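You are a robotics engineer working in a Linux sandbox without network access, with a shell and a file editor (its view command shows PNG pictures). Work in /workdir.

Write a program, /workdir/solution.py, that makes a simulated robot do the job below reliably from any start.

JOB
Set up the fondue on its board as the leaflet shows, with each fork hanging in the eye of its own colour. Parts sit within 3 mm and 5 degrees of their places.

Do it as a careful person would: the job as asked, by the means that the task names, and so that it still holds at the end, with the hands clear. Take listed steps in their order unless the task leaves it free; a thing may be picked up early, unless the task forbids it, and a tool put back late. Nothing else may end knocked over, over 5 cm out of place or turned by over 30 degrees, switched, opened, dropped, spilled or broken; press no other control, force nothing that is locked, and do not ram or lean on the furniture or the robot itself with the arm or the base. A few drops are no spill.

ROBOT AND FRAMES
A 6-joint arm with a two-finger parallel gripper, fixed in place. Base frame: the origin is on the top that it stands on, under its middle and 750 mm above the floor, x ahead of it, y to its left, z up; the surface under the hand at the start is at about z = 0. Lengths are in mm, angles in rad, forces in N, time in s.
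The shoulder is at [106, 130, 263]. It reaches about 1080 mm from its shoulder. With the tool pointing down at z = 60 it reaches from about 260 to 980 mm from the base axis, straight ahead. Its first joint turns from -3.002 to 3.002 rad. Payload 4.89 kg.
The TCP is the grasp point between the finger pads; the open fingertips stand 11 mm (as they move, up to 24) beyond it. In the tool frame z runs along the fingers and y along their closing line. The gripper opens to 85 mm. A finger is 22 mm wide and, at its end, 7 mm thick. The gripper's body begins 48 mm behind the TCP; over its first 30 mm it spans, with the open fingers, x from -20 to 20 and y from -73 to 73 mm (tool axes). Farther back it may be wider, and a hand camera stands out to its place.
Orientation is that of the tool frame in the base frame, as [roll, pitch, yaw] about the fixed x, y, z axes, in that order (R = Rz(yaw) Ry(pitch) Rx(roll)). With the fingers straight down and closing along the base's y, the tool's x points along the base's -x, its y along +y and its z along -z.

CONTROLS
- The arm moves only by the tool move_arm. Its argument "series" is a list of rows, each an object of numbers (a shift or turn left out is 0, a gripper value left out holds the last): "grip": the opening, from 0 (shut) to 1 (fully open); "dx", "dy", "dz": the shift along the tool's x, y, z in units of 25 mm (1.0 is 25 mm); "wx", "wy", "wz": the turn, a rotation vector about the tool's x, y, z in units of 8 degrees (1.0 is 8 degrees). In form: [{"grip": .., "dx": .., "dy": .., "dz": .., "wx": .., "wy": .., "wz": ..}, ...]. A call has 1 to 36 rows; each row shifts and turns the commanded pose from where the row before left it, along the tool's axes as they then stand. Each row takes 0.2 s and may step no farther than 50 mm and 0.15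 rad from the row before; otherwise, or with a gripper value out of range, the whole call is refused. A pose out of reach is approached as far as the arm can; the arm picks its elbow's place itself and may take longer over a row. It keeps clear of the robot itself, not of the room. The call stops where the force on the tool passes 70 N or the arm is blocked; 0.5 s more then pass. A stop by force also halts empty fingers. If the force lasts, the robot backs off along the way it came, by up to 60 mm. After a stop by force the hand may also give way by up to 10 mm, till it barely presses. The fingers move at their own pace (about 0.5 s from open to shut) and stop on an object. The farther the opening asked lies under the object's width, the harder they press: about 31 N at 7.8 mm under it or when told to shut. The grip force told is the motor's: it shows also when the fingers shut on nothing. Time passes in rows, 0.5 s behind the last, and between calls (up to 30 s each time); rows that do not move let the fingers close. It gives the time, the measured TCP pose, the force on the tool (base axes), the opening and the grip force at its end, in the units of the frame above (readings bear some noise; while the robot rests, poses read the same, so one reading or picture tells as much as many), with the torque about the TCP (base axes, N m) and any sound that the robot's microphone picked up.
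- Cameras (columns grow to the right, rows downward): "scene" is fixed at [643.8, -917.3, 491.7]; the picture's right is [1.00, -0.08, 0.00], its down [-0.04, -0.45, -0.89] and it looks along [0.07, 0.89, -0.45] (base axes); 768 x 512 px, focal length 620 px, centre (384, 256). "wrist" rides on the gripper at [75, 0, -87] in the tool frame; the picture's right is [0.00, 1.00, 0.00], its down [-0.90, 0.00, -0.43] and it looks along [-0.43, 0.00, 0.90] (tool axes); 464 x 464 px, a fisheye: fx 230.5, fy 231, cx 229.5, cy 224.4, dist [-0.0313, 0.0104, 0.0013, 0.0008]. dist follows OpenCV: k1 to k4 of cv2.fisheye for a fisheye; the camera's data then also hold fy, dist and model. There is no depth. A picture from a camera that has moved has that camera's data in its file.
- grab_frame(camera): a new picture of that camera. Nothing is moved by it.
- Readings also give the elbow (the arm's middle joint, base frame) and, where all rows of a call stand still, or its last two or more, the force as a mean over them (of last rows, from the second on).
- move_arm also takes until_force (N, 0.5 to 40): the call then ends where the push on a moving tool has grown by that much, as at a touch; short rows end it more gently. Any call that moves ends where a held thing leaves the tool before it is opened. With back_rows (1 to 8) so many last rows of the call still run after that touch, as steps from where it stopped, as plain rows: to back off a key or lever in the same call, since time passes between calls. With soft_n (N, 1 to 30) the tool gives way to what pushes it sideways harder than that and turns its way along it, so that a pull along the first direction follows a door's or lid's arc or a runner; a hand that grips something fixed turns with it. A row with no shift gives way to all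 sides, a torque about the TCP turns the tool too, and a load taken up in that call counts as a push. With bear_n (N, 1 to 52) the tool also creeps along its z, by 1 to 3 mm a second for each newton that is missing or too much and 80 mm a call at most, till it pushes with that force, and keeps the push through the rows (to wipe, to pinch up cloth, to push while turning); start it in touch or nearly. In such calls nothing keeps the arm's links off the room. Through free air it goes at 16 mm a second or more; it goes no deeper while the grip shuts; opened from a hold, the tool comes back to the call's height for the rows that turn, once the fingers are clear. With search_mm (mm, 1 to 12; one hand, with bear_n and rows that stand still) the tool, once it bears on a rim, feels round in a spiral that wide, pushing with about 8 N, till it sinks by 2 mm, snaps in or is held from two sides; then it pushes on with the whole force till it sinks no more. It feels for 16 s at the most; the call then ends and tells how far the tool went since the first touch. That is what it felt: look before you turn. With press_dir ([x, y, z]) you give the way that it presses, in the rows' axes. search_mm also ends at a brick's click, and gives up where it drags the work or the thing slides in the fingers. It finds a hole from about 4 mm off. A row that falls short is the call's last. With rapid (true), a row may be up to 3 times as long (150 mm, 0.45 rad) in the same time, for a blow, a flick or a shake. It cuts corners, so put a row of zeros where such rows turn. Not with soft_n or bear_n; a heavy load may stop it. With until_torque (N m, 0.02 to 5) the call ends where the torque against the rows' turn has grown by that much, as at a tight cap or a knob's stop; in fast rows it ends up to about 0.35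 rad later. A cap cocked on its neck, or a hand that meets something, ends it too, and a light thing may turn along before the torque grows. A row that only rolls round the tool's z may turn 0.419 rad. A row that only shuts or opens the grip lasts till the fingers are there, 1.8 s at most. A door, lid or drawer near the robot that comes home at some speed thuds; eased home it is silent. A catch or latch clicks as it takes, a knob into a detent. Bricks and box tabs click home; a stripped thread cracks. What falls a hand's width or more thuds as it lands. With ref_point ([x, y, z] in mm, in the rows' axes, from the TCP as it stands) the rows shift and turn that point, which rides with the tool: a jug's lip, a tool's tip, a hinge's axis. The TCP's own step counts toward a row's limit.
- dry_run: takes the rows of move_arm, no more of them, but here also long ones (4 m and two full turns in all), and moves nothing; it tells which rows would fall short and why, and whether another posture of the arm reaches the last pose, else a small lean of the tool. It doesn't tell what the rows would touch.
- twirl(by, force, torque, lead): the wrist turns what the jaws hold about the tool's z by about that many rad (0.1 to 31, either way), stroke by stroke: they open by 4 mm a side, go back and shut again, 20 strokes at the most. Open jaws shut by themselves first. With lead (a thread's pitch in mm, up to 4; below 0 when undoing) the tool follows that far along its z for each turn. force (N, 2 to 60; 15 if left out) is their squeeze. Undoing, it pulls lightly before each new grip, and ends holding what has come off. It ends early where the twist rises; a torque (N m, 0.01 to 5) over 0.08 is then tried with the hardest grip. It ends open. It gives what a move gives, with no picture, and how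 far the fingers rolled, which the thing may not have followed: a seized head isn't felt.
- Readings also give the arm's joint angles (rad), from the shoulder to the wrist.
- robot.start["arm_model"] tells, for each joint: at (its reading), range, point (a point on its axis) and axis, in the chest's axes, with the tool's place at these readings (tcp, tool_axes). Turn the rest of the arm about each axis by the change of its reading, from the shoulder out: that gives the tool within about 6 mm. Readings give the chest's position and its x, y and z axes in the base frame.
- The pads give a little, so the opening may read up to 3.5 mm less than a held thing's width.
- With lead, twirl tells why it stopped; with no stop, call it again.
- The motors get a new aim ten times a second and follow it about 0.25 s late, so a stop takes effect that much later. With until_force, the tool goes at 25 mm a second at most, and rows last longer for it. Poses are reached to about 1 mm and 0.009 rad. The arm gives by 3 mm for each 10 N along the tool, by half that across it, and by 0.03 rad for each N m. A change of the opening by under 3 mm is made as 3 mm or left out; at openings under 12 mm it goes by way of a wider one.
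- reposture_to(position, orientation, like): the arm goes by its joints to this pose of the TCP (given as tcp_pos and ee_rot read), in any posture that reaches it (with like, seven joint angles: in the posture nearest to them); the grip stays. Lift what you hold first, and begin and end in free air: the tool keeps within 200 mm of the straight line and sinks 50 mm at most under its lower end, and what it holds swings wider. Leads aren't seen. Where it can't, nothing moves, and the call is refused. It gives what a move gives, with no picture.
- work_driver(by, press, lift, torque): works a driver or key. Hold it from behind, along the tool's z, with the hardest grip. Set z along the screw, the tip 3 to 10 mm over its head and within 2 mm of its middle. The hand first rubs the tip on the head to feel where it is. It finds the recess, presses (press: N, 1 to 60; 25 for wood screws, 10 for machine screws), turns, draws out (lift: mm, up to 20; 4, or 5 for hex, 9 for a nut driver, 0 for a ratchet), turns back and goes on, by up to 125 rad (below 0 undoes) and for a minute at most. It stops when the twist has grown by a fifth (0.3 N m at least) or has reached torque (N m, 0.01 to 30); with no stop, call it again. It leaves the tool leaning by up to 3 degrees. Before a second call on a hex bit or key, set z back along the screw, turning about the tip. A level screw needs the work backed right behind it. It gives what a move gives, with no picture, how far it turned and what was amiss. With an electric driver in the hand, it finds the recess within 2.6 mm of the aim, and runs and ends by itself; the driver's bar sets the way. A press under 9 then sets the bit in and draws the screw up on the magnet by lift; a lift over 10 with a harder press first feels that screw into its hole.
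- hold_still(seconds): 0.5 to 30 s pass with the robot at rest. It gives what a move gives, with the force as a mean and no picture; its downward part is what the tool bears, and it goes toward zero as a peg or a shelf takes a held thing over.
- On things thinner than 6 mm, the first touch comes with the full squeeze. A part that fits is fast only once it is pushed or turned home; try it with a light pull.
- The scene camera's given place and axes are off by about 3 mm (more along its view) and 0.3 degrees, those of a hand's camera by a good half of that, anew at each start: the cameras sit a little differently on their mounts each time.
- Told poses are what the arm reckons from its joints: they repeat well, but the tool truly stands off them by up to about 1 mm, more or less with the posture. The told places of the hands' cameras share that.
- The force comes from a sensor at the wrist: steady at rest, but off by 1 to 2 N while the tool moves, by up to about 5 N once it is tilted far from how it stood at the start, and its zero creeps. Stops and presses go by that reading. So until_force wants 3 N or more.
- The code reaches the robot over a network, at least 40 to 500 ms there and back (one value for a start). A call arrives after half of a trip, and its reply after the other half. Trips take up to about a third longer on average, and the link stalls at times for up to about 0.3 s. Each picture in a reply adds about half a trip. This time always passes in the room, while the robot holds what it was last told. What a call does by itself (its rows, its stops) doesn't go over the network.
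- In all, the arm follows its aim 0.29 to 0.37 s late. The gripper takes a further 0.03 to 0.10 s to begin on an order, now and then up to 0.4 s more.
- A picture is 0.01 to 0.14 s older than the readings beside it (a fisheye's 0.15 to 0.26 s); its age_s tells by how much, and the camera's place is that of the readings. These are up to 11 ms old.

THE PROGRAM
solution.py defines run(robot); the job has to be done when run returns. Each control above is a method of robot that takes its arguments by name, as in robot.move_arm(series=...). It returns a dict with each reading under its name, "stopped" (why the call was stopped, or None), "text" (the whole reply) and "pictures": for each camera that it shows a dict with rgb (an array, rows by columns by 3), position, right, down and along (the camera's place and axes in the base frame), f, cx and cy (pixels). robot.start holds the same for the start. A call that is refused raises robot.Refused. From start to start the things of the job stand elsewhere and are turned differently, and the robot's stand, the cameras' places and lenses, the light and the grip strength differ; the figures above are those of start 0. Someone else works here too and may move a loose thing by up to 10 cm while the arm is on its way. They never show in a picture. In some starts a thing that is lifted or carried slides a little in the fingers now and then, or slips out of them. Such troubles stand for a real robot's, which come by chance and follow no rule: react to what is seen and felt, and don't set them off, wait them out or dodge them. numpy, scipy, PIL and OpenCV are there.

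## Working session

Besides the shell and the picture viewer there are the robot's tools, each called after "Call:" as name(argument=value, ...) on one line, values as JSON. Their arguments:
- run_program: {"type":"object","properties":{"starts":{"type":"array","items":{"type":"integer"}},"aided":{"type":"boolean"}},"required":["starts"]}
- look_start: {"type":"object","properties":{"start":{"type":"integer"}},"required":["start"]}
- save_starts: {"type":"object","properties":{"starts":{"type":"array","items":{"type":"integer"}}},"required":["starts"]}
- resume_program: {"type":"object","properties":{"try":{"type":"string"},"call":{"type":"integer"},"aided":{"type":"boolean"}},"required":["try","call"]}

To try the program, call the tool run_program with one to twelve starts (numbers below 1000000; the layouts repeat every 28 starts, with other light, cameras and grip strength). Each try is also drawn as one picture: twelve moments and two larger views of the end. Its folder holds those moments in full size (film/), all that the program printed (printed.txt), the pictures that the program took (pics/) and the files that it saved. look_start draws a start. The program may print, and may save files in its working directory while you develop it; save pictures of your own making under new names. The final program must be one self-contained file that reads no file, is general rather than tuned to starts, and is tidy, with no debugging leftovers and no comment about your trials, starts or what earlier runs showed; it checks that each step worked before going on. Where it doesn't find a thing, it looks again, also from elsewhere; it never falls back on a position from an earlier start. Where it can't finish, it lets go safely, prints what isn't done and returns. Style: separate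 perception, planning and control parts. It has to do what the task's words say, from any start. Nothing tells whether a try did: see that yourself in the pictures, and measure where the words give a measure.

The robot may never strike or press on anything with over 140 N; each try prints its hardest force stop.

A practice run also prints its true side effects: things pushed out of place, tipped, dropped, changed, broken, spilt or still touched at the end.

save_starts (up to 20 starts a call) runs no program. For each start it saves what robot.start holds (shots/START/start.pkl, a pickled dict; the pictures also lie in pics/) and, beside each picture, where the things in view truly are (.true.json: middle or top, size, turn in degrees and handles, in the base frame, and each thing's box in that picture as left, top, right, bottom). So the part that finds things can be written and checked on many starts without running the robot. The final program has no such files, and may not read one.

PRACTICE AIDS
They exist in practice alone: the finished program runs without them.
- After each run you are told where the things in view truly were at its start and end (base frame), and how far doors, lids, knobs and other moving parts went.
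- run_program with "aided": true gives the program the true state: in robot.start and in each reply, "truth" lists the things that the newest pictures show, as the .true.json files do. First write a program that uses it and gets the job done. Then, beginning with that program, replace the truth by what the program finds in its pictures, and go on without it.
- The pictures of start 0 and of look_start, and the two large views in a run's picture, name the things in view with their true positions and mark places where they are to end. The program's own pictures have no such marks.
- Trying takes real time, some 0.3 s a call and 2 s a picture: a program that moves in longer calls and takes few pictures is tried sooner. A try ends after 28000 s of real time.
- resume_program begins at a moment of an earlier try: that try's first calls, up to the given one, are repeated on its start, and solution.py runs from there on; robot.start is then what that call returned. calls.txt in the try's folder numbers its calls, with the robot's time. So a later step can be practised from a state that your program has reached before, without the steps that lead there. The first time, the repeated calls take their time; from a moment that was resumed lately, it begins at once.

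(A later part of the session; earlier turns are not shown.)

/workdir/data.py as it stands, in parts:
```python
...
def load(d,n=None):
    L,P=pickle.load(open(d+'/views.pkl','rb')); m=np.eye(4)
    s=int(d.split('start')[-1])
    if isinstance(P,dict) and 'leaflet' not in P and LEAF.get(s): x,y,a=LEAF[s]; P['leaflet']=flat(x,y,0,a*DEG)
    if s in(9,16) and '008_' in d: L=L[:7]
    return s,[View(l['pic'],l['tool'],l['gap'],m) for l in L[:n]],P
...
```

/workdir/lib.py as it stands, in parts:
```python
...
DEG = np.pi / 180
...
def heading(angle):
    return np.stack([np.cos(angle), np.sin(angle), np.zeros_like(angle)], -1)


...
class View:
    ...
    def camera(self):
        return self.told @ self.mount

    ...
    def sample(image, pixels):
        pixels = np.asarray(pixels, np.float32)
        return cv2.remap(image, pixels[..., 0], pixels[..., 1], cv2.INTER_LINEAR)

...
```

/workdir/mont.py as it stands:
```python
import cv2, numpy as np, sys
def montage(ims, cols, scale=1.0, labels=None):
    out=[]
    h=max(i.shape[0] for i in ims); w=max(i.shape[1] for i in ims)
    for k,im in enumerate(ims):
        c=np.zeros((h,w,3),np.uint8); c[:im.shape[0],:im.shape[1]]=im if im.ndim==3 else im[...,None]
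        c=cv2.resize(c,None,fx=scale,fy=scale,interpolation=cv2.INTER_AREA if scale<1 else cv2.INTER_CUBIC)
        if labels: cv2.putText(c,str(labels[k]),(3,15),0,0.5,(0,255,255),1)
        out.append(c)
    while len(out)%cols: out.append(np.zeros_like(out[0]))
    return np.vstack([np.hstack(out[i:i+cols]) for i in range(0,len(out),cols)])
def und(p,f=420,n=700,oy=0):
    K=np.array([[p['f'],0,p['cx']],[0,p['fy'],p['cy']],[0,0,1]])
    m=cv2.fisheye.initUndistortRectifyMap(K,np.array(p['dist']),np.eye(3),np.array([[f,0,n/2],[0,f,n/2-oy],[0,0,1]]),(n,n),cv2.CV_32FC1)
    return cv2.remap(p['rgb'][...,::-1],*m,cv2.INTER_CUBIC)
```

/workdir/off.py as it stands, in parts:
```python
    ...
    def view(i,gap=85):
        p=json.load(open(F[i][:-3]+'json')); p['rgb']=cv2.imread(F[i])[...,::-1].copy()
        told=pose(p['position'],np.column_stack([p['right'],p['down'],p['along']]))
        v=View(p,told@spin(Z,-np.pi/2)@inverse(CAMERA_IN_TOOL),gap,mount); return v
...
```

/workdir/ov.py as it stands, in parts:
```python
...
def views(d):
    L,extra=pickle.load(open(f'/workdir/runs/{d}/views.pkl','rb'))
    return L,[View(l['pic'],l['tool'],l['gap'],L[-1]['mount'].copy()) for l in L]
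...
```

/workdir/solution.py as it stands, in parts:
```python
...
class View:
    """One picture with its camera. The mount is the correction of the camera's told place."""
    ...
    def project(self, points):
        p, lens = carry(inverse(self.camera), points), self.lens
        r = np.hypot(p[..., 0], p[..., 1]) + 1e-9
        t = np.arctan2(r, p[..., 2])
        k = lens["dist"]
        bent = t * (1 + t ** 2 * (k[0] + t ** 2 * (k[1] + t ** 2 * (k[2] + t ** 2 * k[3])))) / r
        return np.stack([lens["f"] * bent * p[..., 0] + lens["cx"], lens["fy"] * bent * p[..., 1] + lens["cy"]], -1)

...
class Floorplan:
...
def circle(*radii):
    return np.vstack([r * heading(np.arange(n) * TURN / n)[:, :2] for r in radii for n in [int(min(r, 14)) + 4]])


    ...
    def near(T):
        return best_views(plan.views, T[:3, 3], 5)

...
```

```bash
cd /workdir && cp final_v28.py solution.py && cat > f5.py <<'E'
from ov import *
import glob
out=[]
for f in sorted(glob.glob('runs/03[2-9]*/views.pkl')):
    d=f.split('/')[1]; L,_=pickle.load(open(f,'rb'))
    out+=[dict(run=d,i=i,**l) for i,l in enumerate(L) if 'eye' in l]
pickle.dump(out,open('eyeviews.pkl','wb')); print(len(out))
def tile(o):
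    v=View(o['pic'],o['tool'],o['gap'],o['mount']); c,eye,off,cov=o['eye']
    p=v.project(eye); x0,y0=(p-(28,38)).astype(int); S=4
    im=cv2.resize(np.ascontiguousarray(v.rgb[y0:y0+70,x0:x0+56,::-1]).astype(np.uint8),None,fx=S,fy=S,interpolation=cv2.INTER_CUBIC)
    q=(v.project(eye-Z)-(x0,y0)+0.5)*S; cv2.circle(im,tuple(q.astype(int)),2,(255,0,255),-1)
    return im
def sheet(sel,name): cv2.imwrite(name,montage([tile(o) for o in sel],8,1.0,[f"{o['run'][-4:]} {o['eye'][2]:.0f} {o['eye'][3][0]:.2f}/{o['eye'][3][1]:.2f}" for o in sel]))
ins=sorted([o for o in out if abs(o['eye'][2])<10],key=lambda o:o['eye'][3][1])
far=[o for o in out if o['eye'][2]<-10]; near=[o for o in out if o['eye'][2]>10]
print(len(ins),len(far),len(near))
sheet(ins[:12]+ins[-4:]+far[:12]+near[:4],'v/a.png')
E
python3 f5.py
```

```text
81
44 11 26
```

View /workdir/v/a.png

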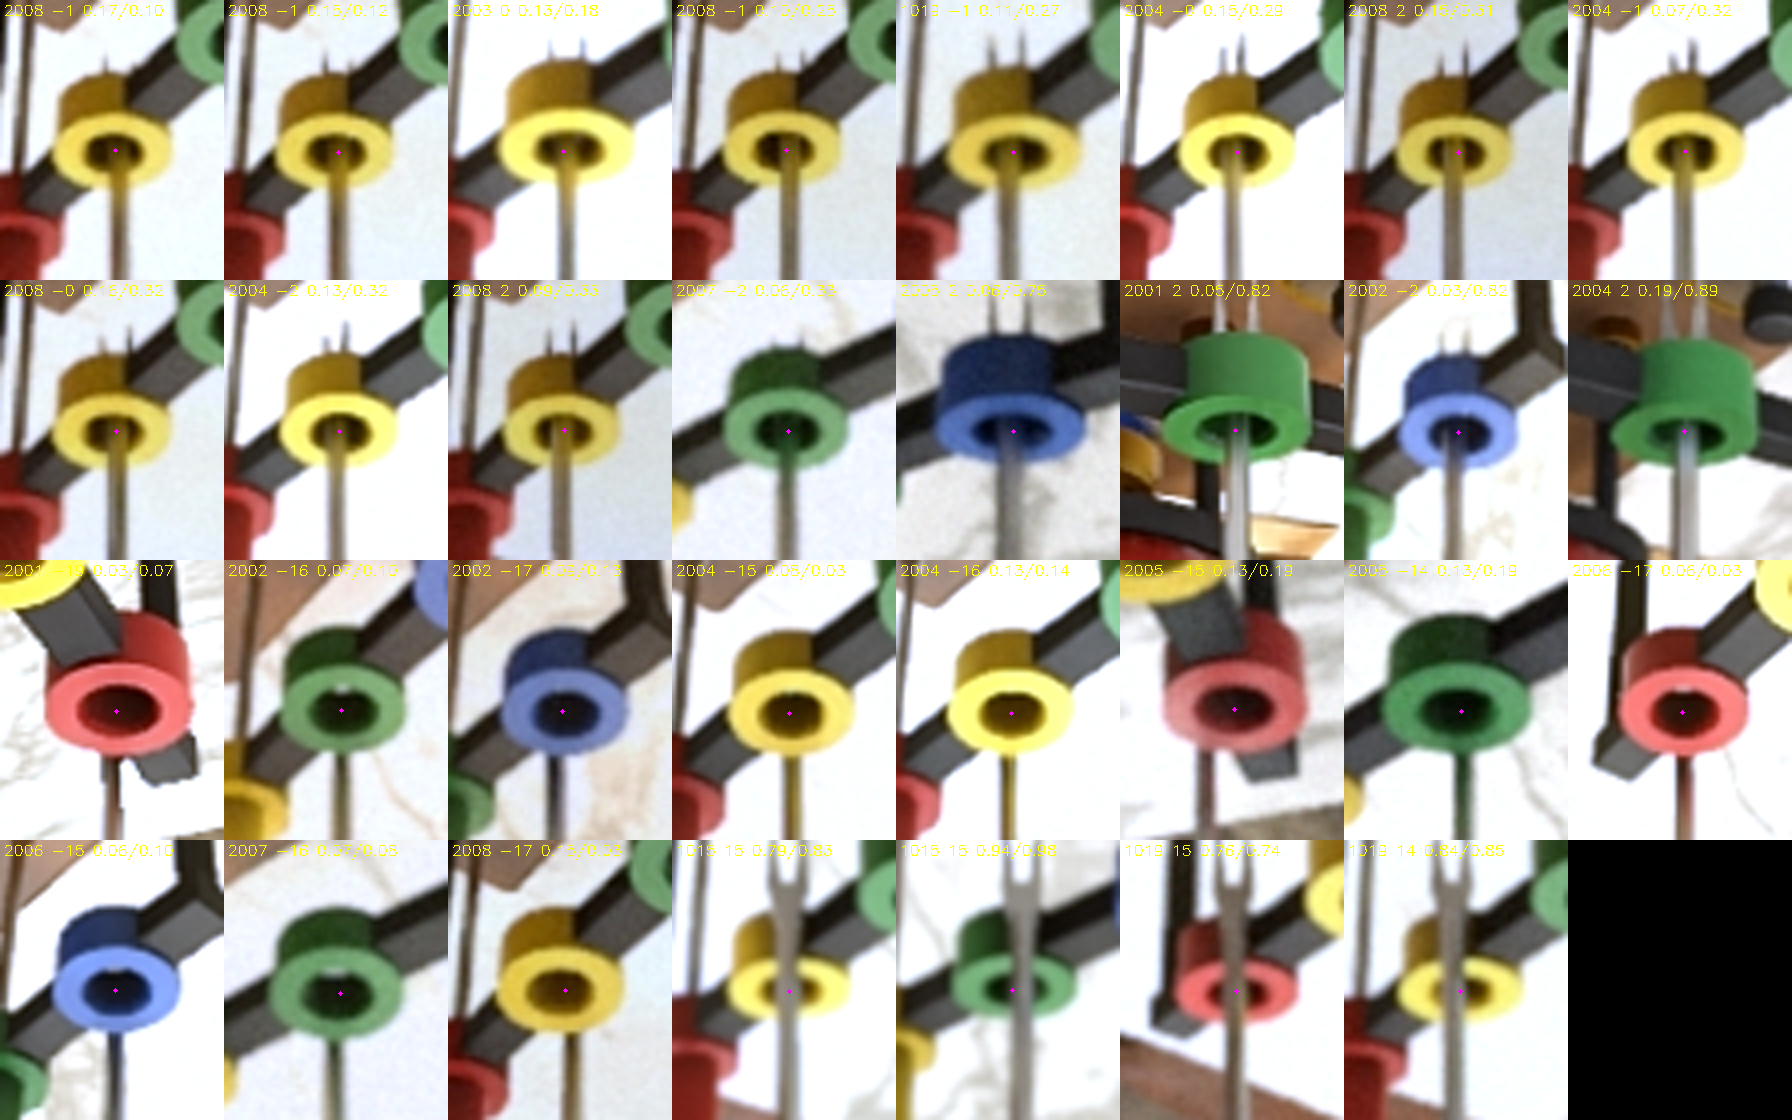

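```bash
cd /workdir && cat > f6.py <<'E'
from ov import *
O=pickle.load(open('eyeviews.pkl','rb'))
V=[View(o['pic'],o['tool'],o['gap'],o['mount']) for o in O]
def stripe(view,eye,side,radii,k=5,agg=np.min,half=6):
    facing=np.arctan2(*(view.camera[:3,3]-eye)[1::-1])
    arcs=eye-Z+np.multiply.outer(radii,heading(facing+side+np.arange(-half-k,half+k+1)*5*DEG))
    rgb=View.sample(view.rgb,view.project(arcs))
    l,m,r=rgb[:,:-2*k],rgb[:,k:-k],rgb[:,2*k:]
    d=np.sqrt(np.maximum(np.sum((m-l)*(m-r),-1),0))/np.linalg.norm((l+r)/2,axis=-1)
    return agg(d,0).max()
off=np.array([o['eye'][2] for o in O]); ins=np.abs(off)<10; far=off<-10; near=off>10
rng=np.random.default_rng(0)
for radii in ((9,),(8,9,10),(8.5,9.5),(7.5,9,10.5)):
  for k in (4,5,6):
    for agg in (np.min,np.mean):
      for jit in (0,0.7):
        E=[o['eye'][1]+jit*rng.normal(size=3)*(1,1,0.5) for o in O]
        f=np.array([stripe(v,e,np.pi,np.array(radii,float),k,agg) for v,e in zip(V,E)]); n=np.array([stripe(v,e,0,np.array(radii,float),k,agg) for v,e in zip(V,E)])
        print(radii,k,agg.__name__,jit,'far side: in',np.sort(f[ins])[:3].round(2),'miss',np.sort(f[far])[-3:].round(2),'| near side: in',np.sort(n[ins])[-3:].round(2),'miss',np.sort(n[near])[:3].round(2))
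E
python3 f6.py; grep -n "pot" runs/032_start2008/events.txt | sed -n 1,60p | cut -c1-150; grep -n "blue" runs/032_start1015/events.txt | tail -22 | cut -c1-150
```

```text
(9,) 4 min 0 far side: in [0.17 0.19 0.29] miss [0.05 0.12 0.19] | near side: in [0.09 0.09 0.12] miss [0.23 0.29 0.29]
(9,) 4 min 0.7 far side: in [0.15 0.23 0.26] miss [0.12 0.15 0.17] | near side: in [0.11 0.12 0.15] miss [0.14 0.26 0.27]
(9,) 4 mean 0 far side: in [0.17 0.19 0.29] miss [0.05 0.12 0.19] | near side: in [0.09 0.09 0.12] miss [0.23 0.29 0.29]
(9,) 4 mean 0.7 far side: in [0.18 0.22 0.24] miss [0.14 0.17 0.2 ] | near side: in [0.1  0.11 0.12] miss [0.21 0.22 0.27]
(9,) 5 min 0 far side: in [0.18 0.27 0.31] miss [0.08 0.15 0.21] | near side: in [0.1  0.12 0.14] miss [0.26 0.31 0.32]
(9,) 5 min 0.7 far side: in [0.27 0.31 0.32] miss [0.15 0.16 0.31] | near side: in [0.13 0.14 0.18] miss [0.25 0.27 0.29]
(9,) 5 mean 0 far side: in [0.18 0.27 0.31] miss [0.08 0.15 0.21] | near side: in [0.1  0.12 0.14] miss [0.26 0.31 0.32]
(9,) 5 mean 0.7 far side: in [0.16 0.24 0.28] miss [0.13 0.15 0.27] | near side: in [0.12 0.13 0.14] miss [0.28 0.29 0.31]
(9,) 6 min 0 far side: in [0.2  0.32 0.32] miss [0.11 0.17 0.23] | near side: in [0.12 0.15 0.17] miss [0.31 0.32 0.33]
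(9,) 6 min 0.7 far side: in [0.17 0.23 0.27] miss [0.22 0.22 0.25] | near side: in [0.14 0.15 0.16] miss [0.03 0.31 0.32]
(9,) 6 mean 0 far side: in [0.2  0.32 0.32] miss [0.11 0.17 0.23] | near side: in [0.12 0.15 0.17] miss [0.31 0.32 0.33]
(9,) 6 mean 0.7 far side: in [0.29 0.31 0.33] miss [0.11 0.16 0.23] | near side: in [0.16 0.19 0.27] miss [0.28 0.31 0.32]
(8, 9, 10) 4 min 0 far side: in [0.17 0.17 0.21] miss [0.05 0.08 0.14] | near side: in [0.07 0.07 0.11] miss [0.2  0.23 0.25]
(8, 9, 10) 4 min 0.7 far side: in [0.   0.15 0.16] miss [0.05 0.08 0.17] | near side: in [0.08 0.09 0.1 ] miss [0.2  0.22 0.22]
(8, 9, 10) 4 mean 0 far side: in [0.2  0.21 0.26] miss [0.07 0.13 0.22] | near side: in [0.08 0.09 0.12] miss [0.25 0.27 0.28]
(8, 9, 10) 4 mean 0.7 far side: in [0.2  0.24 0.25] miss [0.2  0.27 0.3 ] | near side: in [0.09 0.1  0.15] miss [0.17 0.2  0.24]
(8, 9, 10) 5 min 0 far side: in [0.18 0.22 0.27] miss [0.08 0.11 0.18] | near side: in [0.1  0.11 0.13] miss [0.22 0.23 0.28]
(8, 9, 10) 5 min 0.7 far side: in [0.07 0.12 0.13] miss [0.09 0.11 0.25] | near side: in [0.09 0.1  0.16] miss [0.16 0.17 0.18]
(8, 9, 10) 5 mean 0 far side: in [0.23 0.26 0.29] miss [0.08 0.14 0.24] | near side: in [0.1  0.12 0.14] miss [0.27 0.28 0.3 ]
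(8, 9, 10) 5 mean 0.7 far side: in [0.17 0.27 0.28] miss [0.09 0.29 0.33] | near side: in [0.11 0.13 0.14] miss [0.2  0.25 0.26]
(8, 9, 10) 6 min 0 far side: in [0.2  0.28 0.29] miss [0.1  0.13 0.21] | near side: in [0.11 0.12 0.17] miss [0.25 0.27 0.29]
(8, 9, 10) 6 min 0.7 far side: in [0.15 0.16 0.18] miss [0.09 0.09 0.18] | near side: in [0.13 0.13 0.16] miss [0.09 0.18 0.24]
(8, 9, 10) 6 mean 0 far side: in [0.24 0.3  0.31] miss [0.11 0.17 0.25] | near side: in [0.12 0.15 0.18] miss [0.3  0.31 0.32]
(8, 9, 10) 6 mean 0.7 far side: in [0.23 0.24 0.24] miss [0.11 0.2  0.24] | near side: in [0.15 0.16 0.16] miss [0.3  0.31 0.31]
(8.5, 9.5) 4 min 0 far side: in [0.15 0.19 0.27] miss [0.05 0.1  0.15] | near side: in [0.08 0.09 0.11] miss [0.22 0.27 0.28]
(8.5, 9.5) 4 min 0.7 far side: in [0.15 0.15 0.17] miss [0.09 0.16 0.3 ] | near side: in [0.09 0.11 0.12] miss [0.23 0.25 0.26]
(8.5, 9.5) 4 mean 0 far side: in [0.18 0.19 0.29] miss [0.05 0.12 0.19] | near side: in [0.08 0.09 0.11] miss [0.24 0.28 0.29]
(8.5, 9.5) 4 mean 0.7 far side: in [0.19 0.22 0.26] miss [0.1  0.13 0.35] | near side: in [0.1  0.1  0.11] miss [0.24 0.26 0.27]
(8.5, 9.5) 5 min 0 far side: in [0.18 0.26 0.29] miss [0.07 0.13 0.18] | near side: in [0.1  0.12 0.13] miss [0.25 0.29 0.3 ]
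(8.5, 9.5) 5 min 0.7 far side: in [0.17 0.21 0.25] miss [0.07 0.11 0.44] | near side: in [0.11 0.13 0.14] miss [0.   0.24 0.25]
(8.5, 9.5) 5 mean 0 far side: in [0.2  0.27 0.3 ] miss [0.07 0.15 0.22] | near side: in [0.11 0.13 0.14] miss [0.27 0.3  0.31]
(8.5, 9.5) 5 mean 0.7 far side: in [0.21 0.23 0.26] miss [0.14 0.14 0.21] | near side: in [0.13 0.13 0.13] miss [0.26 0.28 0.29]
(8.5, 9.5) 6 min 0 far side: in [0.19 0.28 0.31] miss [0.1  0.16 0.22] | near side: in [0.13 0.14 0.17] miss [0.3  0.31 0.31]
(8.5, 9.5) 6 min 0.7 far side: in [0.   0.16 0.29] miss [0.09 0.16 0.23] | near side: in [0.13 0.15 0.17] miss [0.3 0.3 0.3]
(8.5, 9.5) 6 mean 0 far side: in [0.22 0.31 0.32] miss [0.1  0.17 0.24] | near side: in [0.13 0.15 0.17] miss [0.32 0.32 0.32]
(8.5, 9.5) 6 mean 0.7 far side: in [0.26 0.27 0.29] miss [0.12 0.23 0.25] | near side: in [0.15 0.17 0.22] miss [0.3  0.31 0.31]
(7.5, 9, 10.5) 4 min 0 far side: in [0.09 0.15 0.17] miss [0.05 0.08 0.17] | near side: in [0.07 0.08 0.12] miss [0.   0.18 0.19]
(7.5, 9, 10.5) 4 min 0.7 far side: in [0.04 0.14 0.16] miss [0.05 0.05 0.15] | near side: in [0.06 0.07 0.09] miss [0.   0.   0.15]
(7.5, 9, 10.5) 4 mean 0 far side: in [0.21 0.24 0.25] miss [0.1  0.15 0.27] | near side: in [0.08 0.1  0.13] miss [0.23 0.25 0.27]
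(7.5, 9, 10.5) 4 mean 0.7 far side: in [0.21 0.23 0.26] miss [0.12 0.18 0.2 ] | near side: in [0.1  0.11 0.18] miss [0.21 0.22 0.24]
(7.5, 9, 10.5) 5 min 0 far side: in [0.12 0.18 0.2 ] miss [0.07 0.09 0.19] | near side: in [0.08 0.11 0.13] miss [0.14 0.18 0.19]
(7.5, 9, 10.5) 5 min 0.7 far side: in [0.   0.   0.04] miss [0.06 0.07 0.16] | near side: in [0.09 0.11 0.11] miss [0.   0.09 0.14]
(7.5, 9, 10.5) 5 mean 0 far side: in [0.25 0.26 0.28] miss [0.11 0.14 0.28] | near side: in [0.11 0.13 0.15] miss [0.23 0.25 0.28]
(7.5, 9, 10.5) 5 mean 0.7 far side: in [0.2  0.21 0.24] miss [0.13 0.17 0.23] | near side: in [0.14 0.15 0.15] miss [0.26 0.28 0.28]
(7.5, 9, 10.5) 6 min 0 far side: in [0.15 0.2  0.22] miss [0.11 0.11 0.2 ] | near side: in [0.11 0.13 0.17] miss [0.19 0.21 0.25]
(7.5, 9, 10.5) 6 min 0.7 far side: in [0.   0.   0.13] miss [0.05 0.08 0.2 ] | near side: in [0.11 0.12 0.13] miss [0.06 0.17 0.21]
(7.5, 9, 10.5) 6 mean 0 far side: in [0.28 0.29 0.29] miss [0.12 0.16 0.28] | near side: in [0.13 0.15 0.18] miss [0.26 0.28 0.29]
(7.5, 9, 10.5) 6 mean 0.7 far side: in [0.25 0.25 0.27] miss [0.12 0.19 0.34] | near side: in [0.16 0.18 0.19] miss [0.26 0.28 0.29]
4:12 81s identify pot lid True err -0.2,0.7,0.7 tilt 0
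5:12 81s identify fondue pot True err -0.4,-1.1,0.1 tilt 0
56:41 428s approach  fondue pot cost 1.0 lean 0 w 6 seat
57:42 429s measure fondue pot 0.86/142 err -0.9,-0.6,0.2 tilt 0
58:43 434s DOUBT fondue pot err 75.1,-58.6,0.2 tilt 0
59:43 434s measure fondue pot 0.43/284 err 75.1,-58.6,0.4 tilt 0
60:43 434s TROUBLE fondue pot: it is not where it was doubts {'fondue pot'}
62:45 450s search fondue pot True err 30.3,26.4,0.2 tilt 0
63:45 462s approach  fondue pot cost 1.4 lean 0 w 6 seat
64:46 463s measure fondue pot 0.73/143 err 30.2,26.8,0.3 tilt 0
65:47 468s measure fondue pot 0.74/288 err 30.1,26.7,0.5 tilt 0
67:48 495s lower fondue pot 9.0 err 32.7,27.2,-9.0 tilt 2
68:49 496s is_home fondue pot True err 33.1,27.7,-7.8 tilt 1
69:50 503s fit_in_seat fondue pot 0.00/138 err -0.7,0.3,0.3 tilt 0
70:52 514s fit_in_seat fondue pot 0.00/194 err -0.3,0.3,0.4 tilt 0
71:52 514s TROUBLE fondue pot: it does not sit right doubts {'fondue pot'}
73:54 527s search fondue pot True err 55.7,12.0,0.1 tilt 0 cpu 13
74:54 543s approach  fondue pot cost 0.8 lean 0 w 6 seat
75:55 545s measure fondue pot 0.67/141 err 55.2,13.2,0.2 tilt 0
76:56 550s measure fondue pot 0.65/280 err 54.5,14.0,0.4 tilt 0
78:57 580s lower fondue pot -1.4 err 25.0,50.7,-0.8 tilt 1
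79:57 580s is_home fondue pot True err 25.0,50.7,-0.8 tilt 1
80:58 585s fit_in_seat fondue pot 0.00/135 err -0.9,-0.4,0.3 tilt 0
81:60 597s fit_in_seat fondue pot 0.00/218 err -0.4,-0.3,0.3 tilt 0
82:60 597s TROUBLE fondue pot: it does not sit right doubts {'fondue pot'}
84:62 610s search fondue pot True err -0.5,-0.5,0.0 tilt 0 cpu 11
85:62 624s approach  fondue pot cost 1.7 lean 0 w 6 seat
86:63 626s measure fondue pot 0.81/142 err -0.0,0.0,0.1 tilt 0
87:64 631s measure fondue pot 0.80/282 err -0.2,-0.2,0.3 tilt 0
89:65 665s lower fondue pot -1.3 err -2.8,-0.1,-1.0 tilt 1
90:65 665s is_home fondue pot True err -2.8,-0.1,-1.0 tilt 1
91:66 678s approach  pot lid cost 1.1 lean 15 w 25.5 seat
92:67 680s measure pot lid 0.95/105 err 0.4,-0.1,0.7 tilt 0
93:68 685s measure pot lid 0.94/206 err 0.3,-0.2,0.7 tilt 0
95:69 714s lower pot lid -0.3 err 0.3,-0.1,0.5 tilt 0
96:69 714s is_home pot lid True err 0.3,-0.1,0.5 tilt 0
97:70 725s approach  red fork cost 0.7 lean 25 w 14 spot [375.  75.]
112:78 852s approach  yellow fork cost 0.7 lean 25 w 14 spot [375.  75.]
211:114 1608s approach  green fork cost 0.5 lean 35 w 14 spot [375.  75.]
222:122 1720s approach  blue fork cost 0.5 lean 35 w 14 spot [375.  75.]
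10:14 96s identify blue fork True err -0.1,0.3,0.1 tilt 90
88:63 697s approach  blue fork cost 1.5 lean 25 w 14 seat
89:64 699s measure blue fork 0.83/98 err -0.1,-0.4,0.1 tilt 90
90:65 703s measure blue fork 0.75/194 err -0.1,-0.2,0.1 tilt 90
92:66 740s lower blue fork 78.1 err -7.0,-2.2,0.4 tilt 5
93:66 740s is_home blue fork True err -7.0,-2.2,0.4 tilt 5
102:71 772s fit_in_seat blue fork 0.13/106 err -4.1,-3.5,8.2 tilt 19
103:71 772s fit_in_seat blue fork 0.13/106 err -4.1,-3.5,8.2 tilt 19
104:73 790s fit_in_seat blue fork 0.06/151 err -1.1,-5.4,8.2 tilt 19
106:93 903s identify blue fork False err -3.9,-1.5,8.2 tilt 19
107:93 903s search blue fork False err -3.9,-1.5,8.2 tilt 19 cpu 12
108:108 977s identify blue fork False
109:108 977s search blue fork False
```

```bash
cd /workdir && cat src/c2_find.py; python3 ov.py 032_start2008 150 44:"fondue pot" 45:"fondue pot" 46:"fondue pot" 53:"fondue pot" 54:"fondue pot" 55:"fondue pot"
```

```text
# ======================================================================================
# Perception: finding things
# ======================================================================================

class Floorplan:
    """What several views show, laid on level planes and seen from above."""

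    def __init__(self, views, low, high, cell):
        self.views, self.low, self.cell = views, np.array(low[:2], float), cell
        self.size = tuple(int(n) for n in 4 * np.ceil((np.array(high[:2]) - self.low) / cell / 4))
        self.maps = {}

    def layers(self, z):
        """Each view with the pixel and the weight of each cell of the plane at this height."""
        x, y = np.meshgrid(*(self.low[i] + self.cell * (np.arange(0, self.size[i], 4) + 1.5) for i in (0, 1)))
        points = np.stack([x, y, np.full_like(x, z)], -1)
        for view in self.views:
            sight = view.camera[:3, 3] - points
            weight = np.clip(sight[..., 2], 0, None) * 400 ** 3 / np.linalg.norm(sight, axis=-1) ** 4
            pixels = cv2.resize(view.project(points).astype(np.float32), self.size)
            weight = cv2.resize(weight.astype(np.float32), self.size)
            yield view, pixels, weight * view.sample(view.look("free"), pixels)

    def blend(self, key, z, draw, unseen):
        if (key, z) not in self.maps:
            total, weights = 0.004 * unseen, 0.004
            for view, pixels, weight in self.layers(z):
                total, weights = total + weight * draw(view, pixels), weights + weight
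            self.maps[key, z] = total / weights
        return self.maps[key, z]

    def look(self, name, z):
        return self.blend(name, z, lambda view, pixels: view.sample(view.look(name), pixels), 0.3)

    def slope(self, cue, either, z):
        """The cue's gradient as complex numbers of size up to one; their angle is doubled where the sign is free."""
        def draw(view, pixels):
            image = cv2.GaussianBlur(view.sample(view.rgb @ np.float32(cue), pixels), (0, 0), 0.7)
            g = (cv2.Sobel(image, cv2.CV_32F, 1, 0) + 1j * cv2.Sobel(image, cv2.CV_32F, 0, 1)) / 8
            return g * g / (np.abs(g) ** 2 + 36) if either else -g / np.sqrt(np.abs(g) ** 2 + 36)
        return self.blend((tuple(cue), either), z, draw, 0.0)

    def gather(self, image, offsets, weights):
        """For each cell, the weighted sum of the image at these offsets from it."""
        cells = np.round(offsets / self.cell).astype(int)
        pad = np.abs(cells).max()
        image, total = np.pad(image, pad, mode="edge"), 0
        for (i, j), weight in zip(cells + pad, weights):
            total = total + weight * image[j:j + self.size[1], i:i + self.size[0]]
        return total


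def circle(*radii):
    return np.vstack([r * heading(np.arange(n) * TURN / n)[:, :2] for r in radii for n in [int(min(r, 14)) + 4]])


def lattice(xs, ys):
    return np.array([(x, y) for x in xs for y in ys], float)


def on_leaflet(look, up, *across):
    _, y, z = carry(LEAFLET_FACE, (0, up, 0))
    return look, round(z), lattice(across, [y])


def fork_signs(colour):
    return [(colour, 0, lattice(range(-58, -5, 8), [-2, 2])),
            ("not " + colour, 0, lattice(range(-58, -5, 16), [-14, 14])),
            ("not " + colour, 0, lattice([-76, 10], [-3, 3]))]


# What a thing shows from above: kinds of surface, each at a height and at points round the thing's origin.
SIGNS = {
    "fondue board": [("wood", 16, lattice(range(-135, 136, 45), [-78, -30, 30, 78])),
                     ("not wood", 16, lattice(range(-120, 121, 40), [-108, 108])),
                     ("not wood", 16, lattice([-168, 168], range(-60, 61, 30)))],
    "leaflet": [on_leaflet("red", -81, -123, -114, -105, 73, 91), on_leaflet("wood", -108, -122, -70, 103, 127),
                on_leaflet("pale", -95, -178, -25, 0, 25, 178), on_leaflet("wood", 56, -140, -85, -25, 20, 78, 163),
                on_leaflet("pale", 8, -185, -105, -10, 85, 190)],
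    "burner cup": [("grey", 24, circle(12, 24)), ("pale", 0, circle(42))],
    "fuel tin": [("blue", 40, circle(6, 15)), ("not blue", 40, circle(32))],
    "flame ring": [("yellow", 16, circle(16, 24)), ("not yellow", 16, circle(4, 37))],
    "snuffer": [("dark", 27, circle(3)), ("not dark", 9, circle(16)), ("grey", 9, circle(16))],
    "iron stand": [("dark", 85, circle(55)), ("grey", 85, circle(55)), ("not dark", 85, circle(34, 74))],
    "fondue pot": [("red", 70, circle(68)), ("not red", 70, circle(25, 55))],
    "pot lid": [("red", 12, circle(35, 50, 64)), ("not red", 12, circle(82)), ("not red", 36, circle(5))],
    **{f"{colour} fork": fork_signs(colour) for colour in COLOURS},
}
TOPPLED_SIGNS = {
    "fuel tin": [("blue", 19, circle(10)), ("not blue", 19, lattice([-31, 31], [0])),
                 ("not blue", -10, circle(1)), ("not blue", 52, circle(1))],
    "snuffer": [("dark", 23, circle(4)), ("not dark", 23, lattice([-15, 15], [0])), ("not dark", 40, circle(1))],
    "iron stand": [("dark", 80, circle(55)), ("dark", 20, LEGS), ("not dark", 20, circle(20))],
}
# Spots on the small parts themselves, which tell them from other round things, and one end from the other.
SKINS = {
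    "burner cup": [("grey", 2.7, circle(8, 16))],
    "fuel tin": [("blue", 39.5, circle(6, 13)), ("not blue", 0.5, circle(6, 13)), ("blue", 14, circle(22.8))],
    "flame ring": [("yellow", 8, circle(27))],
    "snuffer": [("dark", 29.5, circle(4)), ("grey", 29.5, circle(4)), ("grey", 7.5, circle(16))],
}
TURN_STEPS = {"fondue board": np.arange(0, 180, 4) * DEG, "leaflet": np.arange(0, 360, 4) * DEG,
              **{f"{colour} fork": np.arange(0, 180, 7.5) * DEG for colour in COLOURS}}


def at_height(points, z):
    return np.column_stack([points, np.full(len(points), z)])


def sign_score(plan, signs, T):
    """For each cell, how well the signs show if their thing's pose T is shifted there."""
    score = 1.0
    for look, height, points in signs:
        placed = carry(T, at_height(points, height))
        levels, weights = 2 * np.round(placed[:, 2] / 2), np.full(len(points), np.float32(1 / len(points)))
        share = sum(plan.gather(plan.look(look.split()[-1], z), placed[levels == z, :2], weights)
                    for z in np.unique(levels))
        score = score * (0.03 + 0.97 * (1 - share if look.startswith("not") else share))
    return score


def rim_score(plan, shape, z):
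    """How well the shape's level, upward-facing rims lie on edges."""
    e = shape.outline[(shape.outline["girth"] == 0) & (shape.outline["cap"][:, 2] > 0) & ~shape.outline["crease"]]
    kinds = np.column_stack([e["cue"], e["either"], e["at"][:, 2]])
    total = 0
    for kind in np.unique(kinds, axis=0):
        group = e[(kinds == kind).all(1)]
        out = (group["wall"][:, 0] - 1j * group["wall"][:, 1]).astype(np.complex64)
        total = total + plan.gather(plan.slope(kind[:3], bool(kind[3]), z + kind[4]), group["at"][:, :2],
                                    out ** 2 if kind[3] else out).real
    return np.maximum(total / len(e), 0)


def peaks(plan, score, blur, count):
    """The place and the cell of each of the highest scores."""
    score = cv2.GaussianBlur(score, (0, 0), blur)
    for _ in range(count):
        j, i = np.unravel_index(score.argmax(), score.shape)
        yield plan.low + plan.cell * np.array([i, j]), (j, i)
        cv2.circle(score, (int(i), int(j)), int(35 / plan.cell), 0, -1)


def candidates(plan, name, z):
    """The likeliest (x, y, yaw) of a thing whose origin is at this height."""
    best, best_yaw = np.zeros(plan.size[::-1]), np.zeros(plan.size[::-1])
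    for yaw in TURN_STEPS.get(name, [0.0]):
        score = sign_score(plan, SIGNS[name], flat(0, 0, z, yaw))
        best_yaw[score > best] = yaw
        best = np.maximum(best, score)
    if name not in TURN_STEPS:
        best = np.sqrt(best) * rim_score(plan, SHAPES[name], z)
    return [(*place, best_yaw[cell]) for place, cell in peaks(plan, best, 1.2 if name in TURN_STEPS else 0.5, 5)]


def best_views(views, point, count=4):
    """The nearest of the views that have this point in sight."""
    seeing = [view for view in views if view.sees(np.array([point]))[0]]
    return sorted(seeing, key=lambda view: np.linalg.norm(view.camera[:3, 3] - point))[:count]


def fits_at(views, world, name, x, y, z, yaw):
    """Fits of a thing that begin at a candidate; they try the turns that the signs leave open."""
    shape, others = world.shapes[name], world.solids(name)
    views = best_views(views, np.array([x, y, z + 20]), 6 if name in (BOARD, "leaflet") else 4)
    if name in FORKS:
        guesses = [lying(x, y, z, yaw), lying(*((x, y, z) - FORK_HANDLE * heading(yaw)), yaw + np.pi)]
    elif name == BOARD:
        guesses = [flat(x, y, z, yaw), flat(x, y, z, yaw + np.pi)]
    elif name in KEYED:
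        guesses = [best_turned(views, shape, fit_pose(views, shape, flat(x, y, z), others=others).pose, others)]
    else:
        guesses = [flat(x, y, z, yaw)]
    return [fit_pose(views, shape, guess, others=others) for guess in guesses]


def can_rest(world, name, T):
    """Whether a part at this pose would be neither inside the table or another thing, nor up in the air."""
    if name not in PARTS:
        return True
    shape = world.shapes[name]
    centres = carry(T, shape.balls[:, :3])
    inside = nearest(world.solids(name, "fork rest"), centres) < 0.15 * shape.balls[:, 3]
    return inside.mean() <= 0.1 and -4 < shape.bottom(T) < (np.inf if world.is_over_board(centres.mean(0)) else 15)


def skin_match(views, world, name, T):
    """One if the thing's surfaces look right at this pose; it is halved for each that doesn't."""
    solids, match = world.shapes[name].solids_at(T) + world.solids(name), 1.0
    for look, height, points in SKINS.get(name, []):
        spots = carry(T, at_height(points, height))
        seen = [value for view in views for value in view.look_at(look.split()[-1], spots)[view.sees(spots, solids)]]
        if len(seen) > 4:
            shown = ramp(np.mean(seen), 0.03, 0.25)
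            match *= 1 - 0.5 * (shown if look.startswith("not") else 1 - shown)
    return match


def vetted(fits, views, world, name):
    """Those of the fits in which the thing can rest, weighed by their looks and by how much of them is seen."""
    def weight(fit):
        return ramp(fit.points, 0, 120) * skin_match(best_views(views, fit.pose[:3, 3], 5), world, name, fit.pose)

    return best_first(Fit(fit.pose, fit.support * weight(fit), fit.points)
                      for fit in fits if can_rest(world, name, fit.pose))


def find(plan, world, name, levels=(0.0,)):
    """Fits of a thing that stands at one of these heights in the floorplan; the best come first."""
    fits = [fit for z in levels for x, y, yaw in candidates(plan, name, z)
            for fit in fits_at(plan.views, world, name, x, y, z, yaw)]
    return vetted(fits, plan.views, world, name)


def find_askew(views, world, name, T):
    """Fits of a part that rests near this pose with one side up on something; the best come first."""
    views, shape, others = best_views(views, T[:3, 3] + 20 * Z, 5), world.shapes[name], world.solids(name)
    frame = flat(*T[:3, 3], yaw_of(T))
    axes = (X, -X) if name in FORKS else heading(np.arange(8) * 45 * DEG)
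    guesses = [frame @ shift(z=rise) @ spin(axis, lean * DEG) @ inverse(frame) @ T
               for axis in axes for lean, rise in ((8, 4), (18, 10))]
    fits = [fit_pose(views, shape, guess, ASKEW, others=others, reaches=(7, 5, 4, 3, 2, 1.5, 1.5)) for guess in guesses]
    return vetted(fits, views, world, name)


def find_toppled(plan, world, name):
    """Fits of a part that lies on its side or upside down; the best come first."""
    if name not in TOPPLING:
        return []
    shape, others, fits = world.shapes[name], world.solids(name), []

    def near(T):
        return best_views(plan.views, T[:3, 3], 5)

    for tilt, z in product(TOPPLING[name].tilts, (0, BOARD_TOP)):
        turned = [flat(0, 0, z, yaw) @ tilted(name, tilt) for yaw in np.arange(0, 360, 15) * DEG]
        guesses = [shift(*place) @ T for T in turned
                   for place, _ in peaks(plan, sign_score(plan, TOPPLED_SIGNS[name], T), 1.0, 5)]
        rough = [slide_onto_edges(near(T), shape, T, others) for T in guesses if can_rest(world, name, T)]
        fits += [fit_pose(near(fit.pose), shape, fit.pose, freedom, others=others)
                 for fit in vetted(rough, plan.views, world, name)[:5] for freedom in (ON_TABLE, ASKEW)]
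    return vetted(fits, plan.views, world, name)


def find_anyhow(plan, world, name, levels, maybe_toppled):
    """As find, but a part that doesn't show clearly may also rest askew, or lie toppled."""
    fits = find(plan, world, name, levels)
    merit = fits[0].merit if fits else 0
    if name not in PARTS or merit > CLEAR or len(plan.views) < 2:
        return fits
    odd = [askew for fit in fits[:2] for askew in find_askew(plan.views, world, name, fit.pose)]
    if maybe_toppled and merit < SURE:
        odd += find_toppled(plan, world, name)
    return best_first(fits + [fit for fit in odd if fit.merit > 1.25 * merit])


def is_plain(name, fits):
    """Whether the best of these fits stands flat, with no rival at another place or height."""
    rivals = [fit for fit in fits if np.linalg.norm((fit.pose - fits[0].pose)[:3, 3]) > 4]
    return not is_askew(name, fits[0].pose) and all(fit.merit < 0.8 * fits[0].merit for fit in rivals)


def read_eye_colours(views, board):
    """The colours of the board's eyes, in their order along it."""
    score = np.zeros((len(EYES), len(COLOURS)))
    for i, eye in enumerate(EYES):
        points = carry(board, eye + at_height(circle(9.5), -2))
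        for view in views:
            score[i] += [np.sum(view.look_at(colour, points) * view.sees(points)) for colour in COLOURS]
    return [COLOURS[k] for k in linear_sum_assignment(score, maximize=True)[1]]
```

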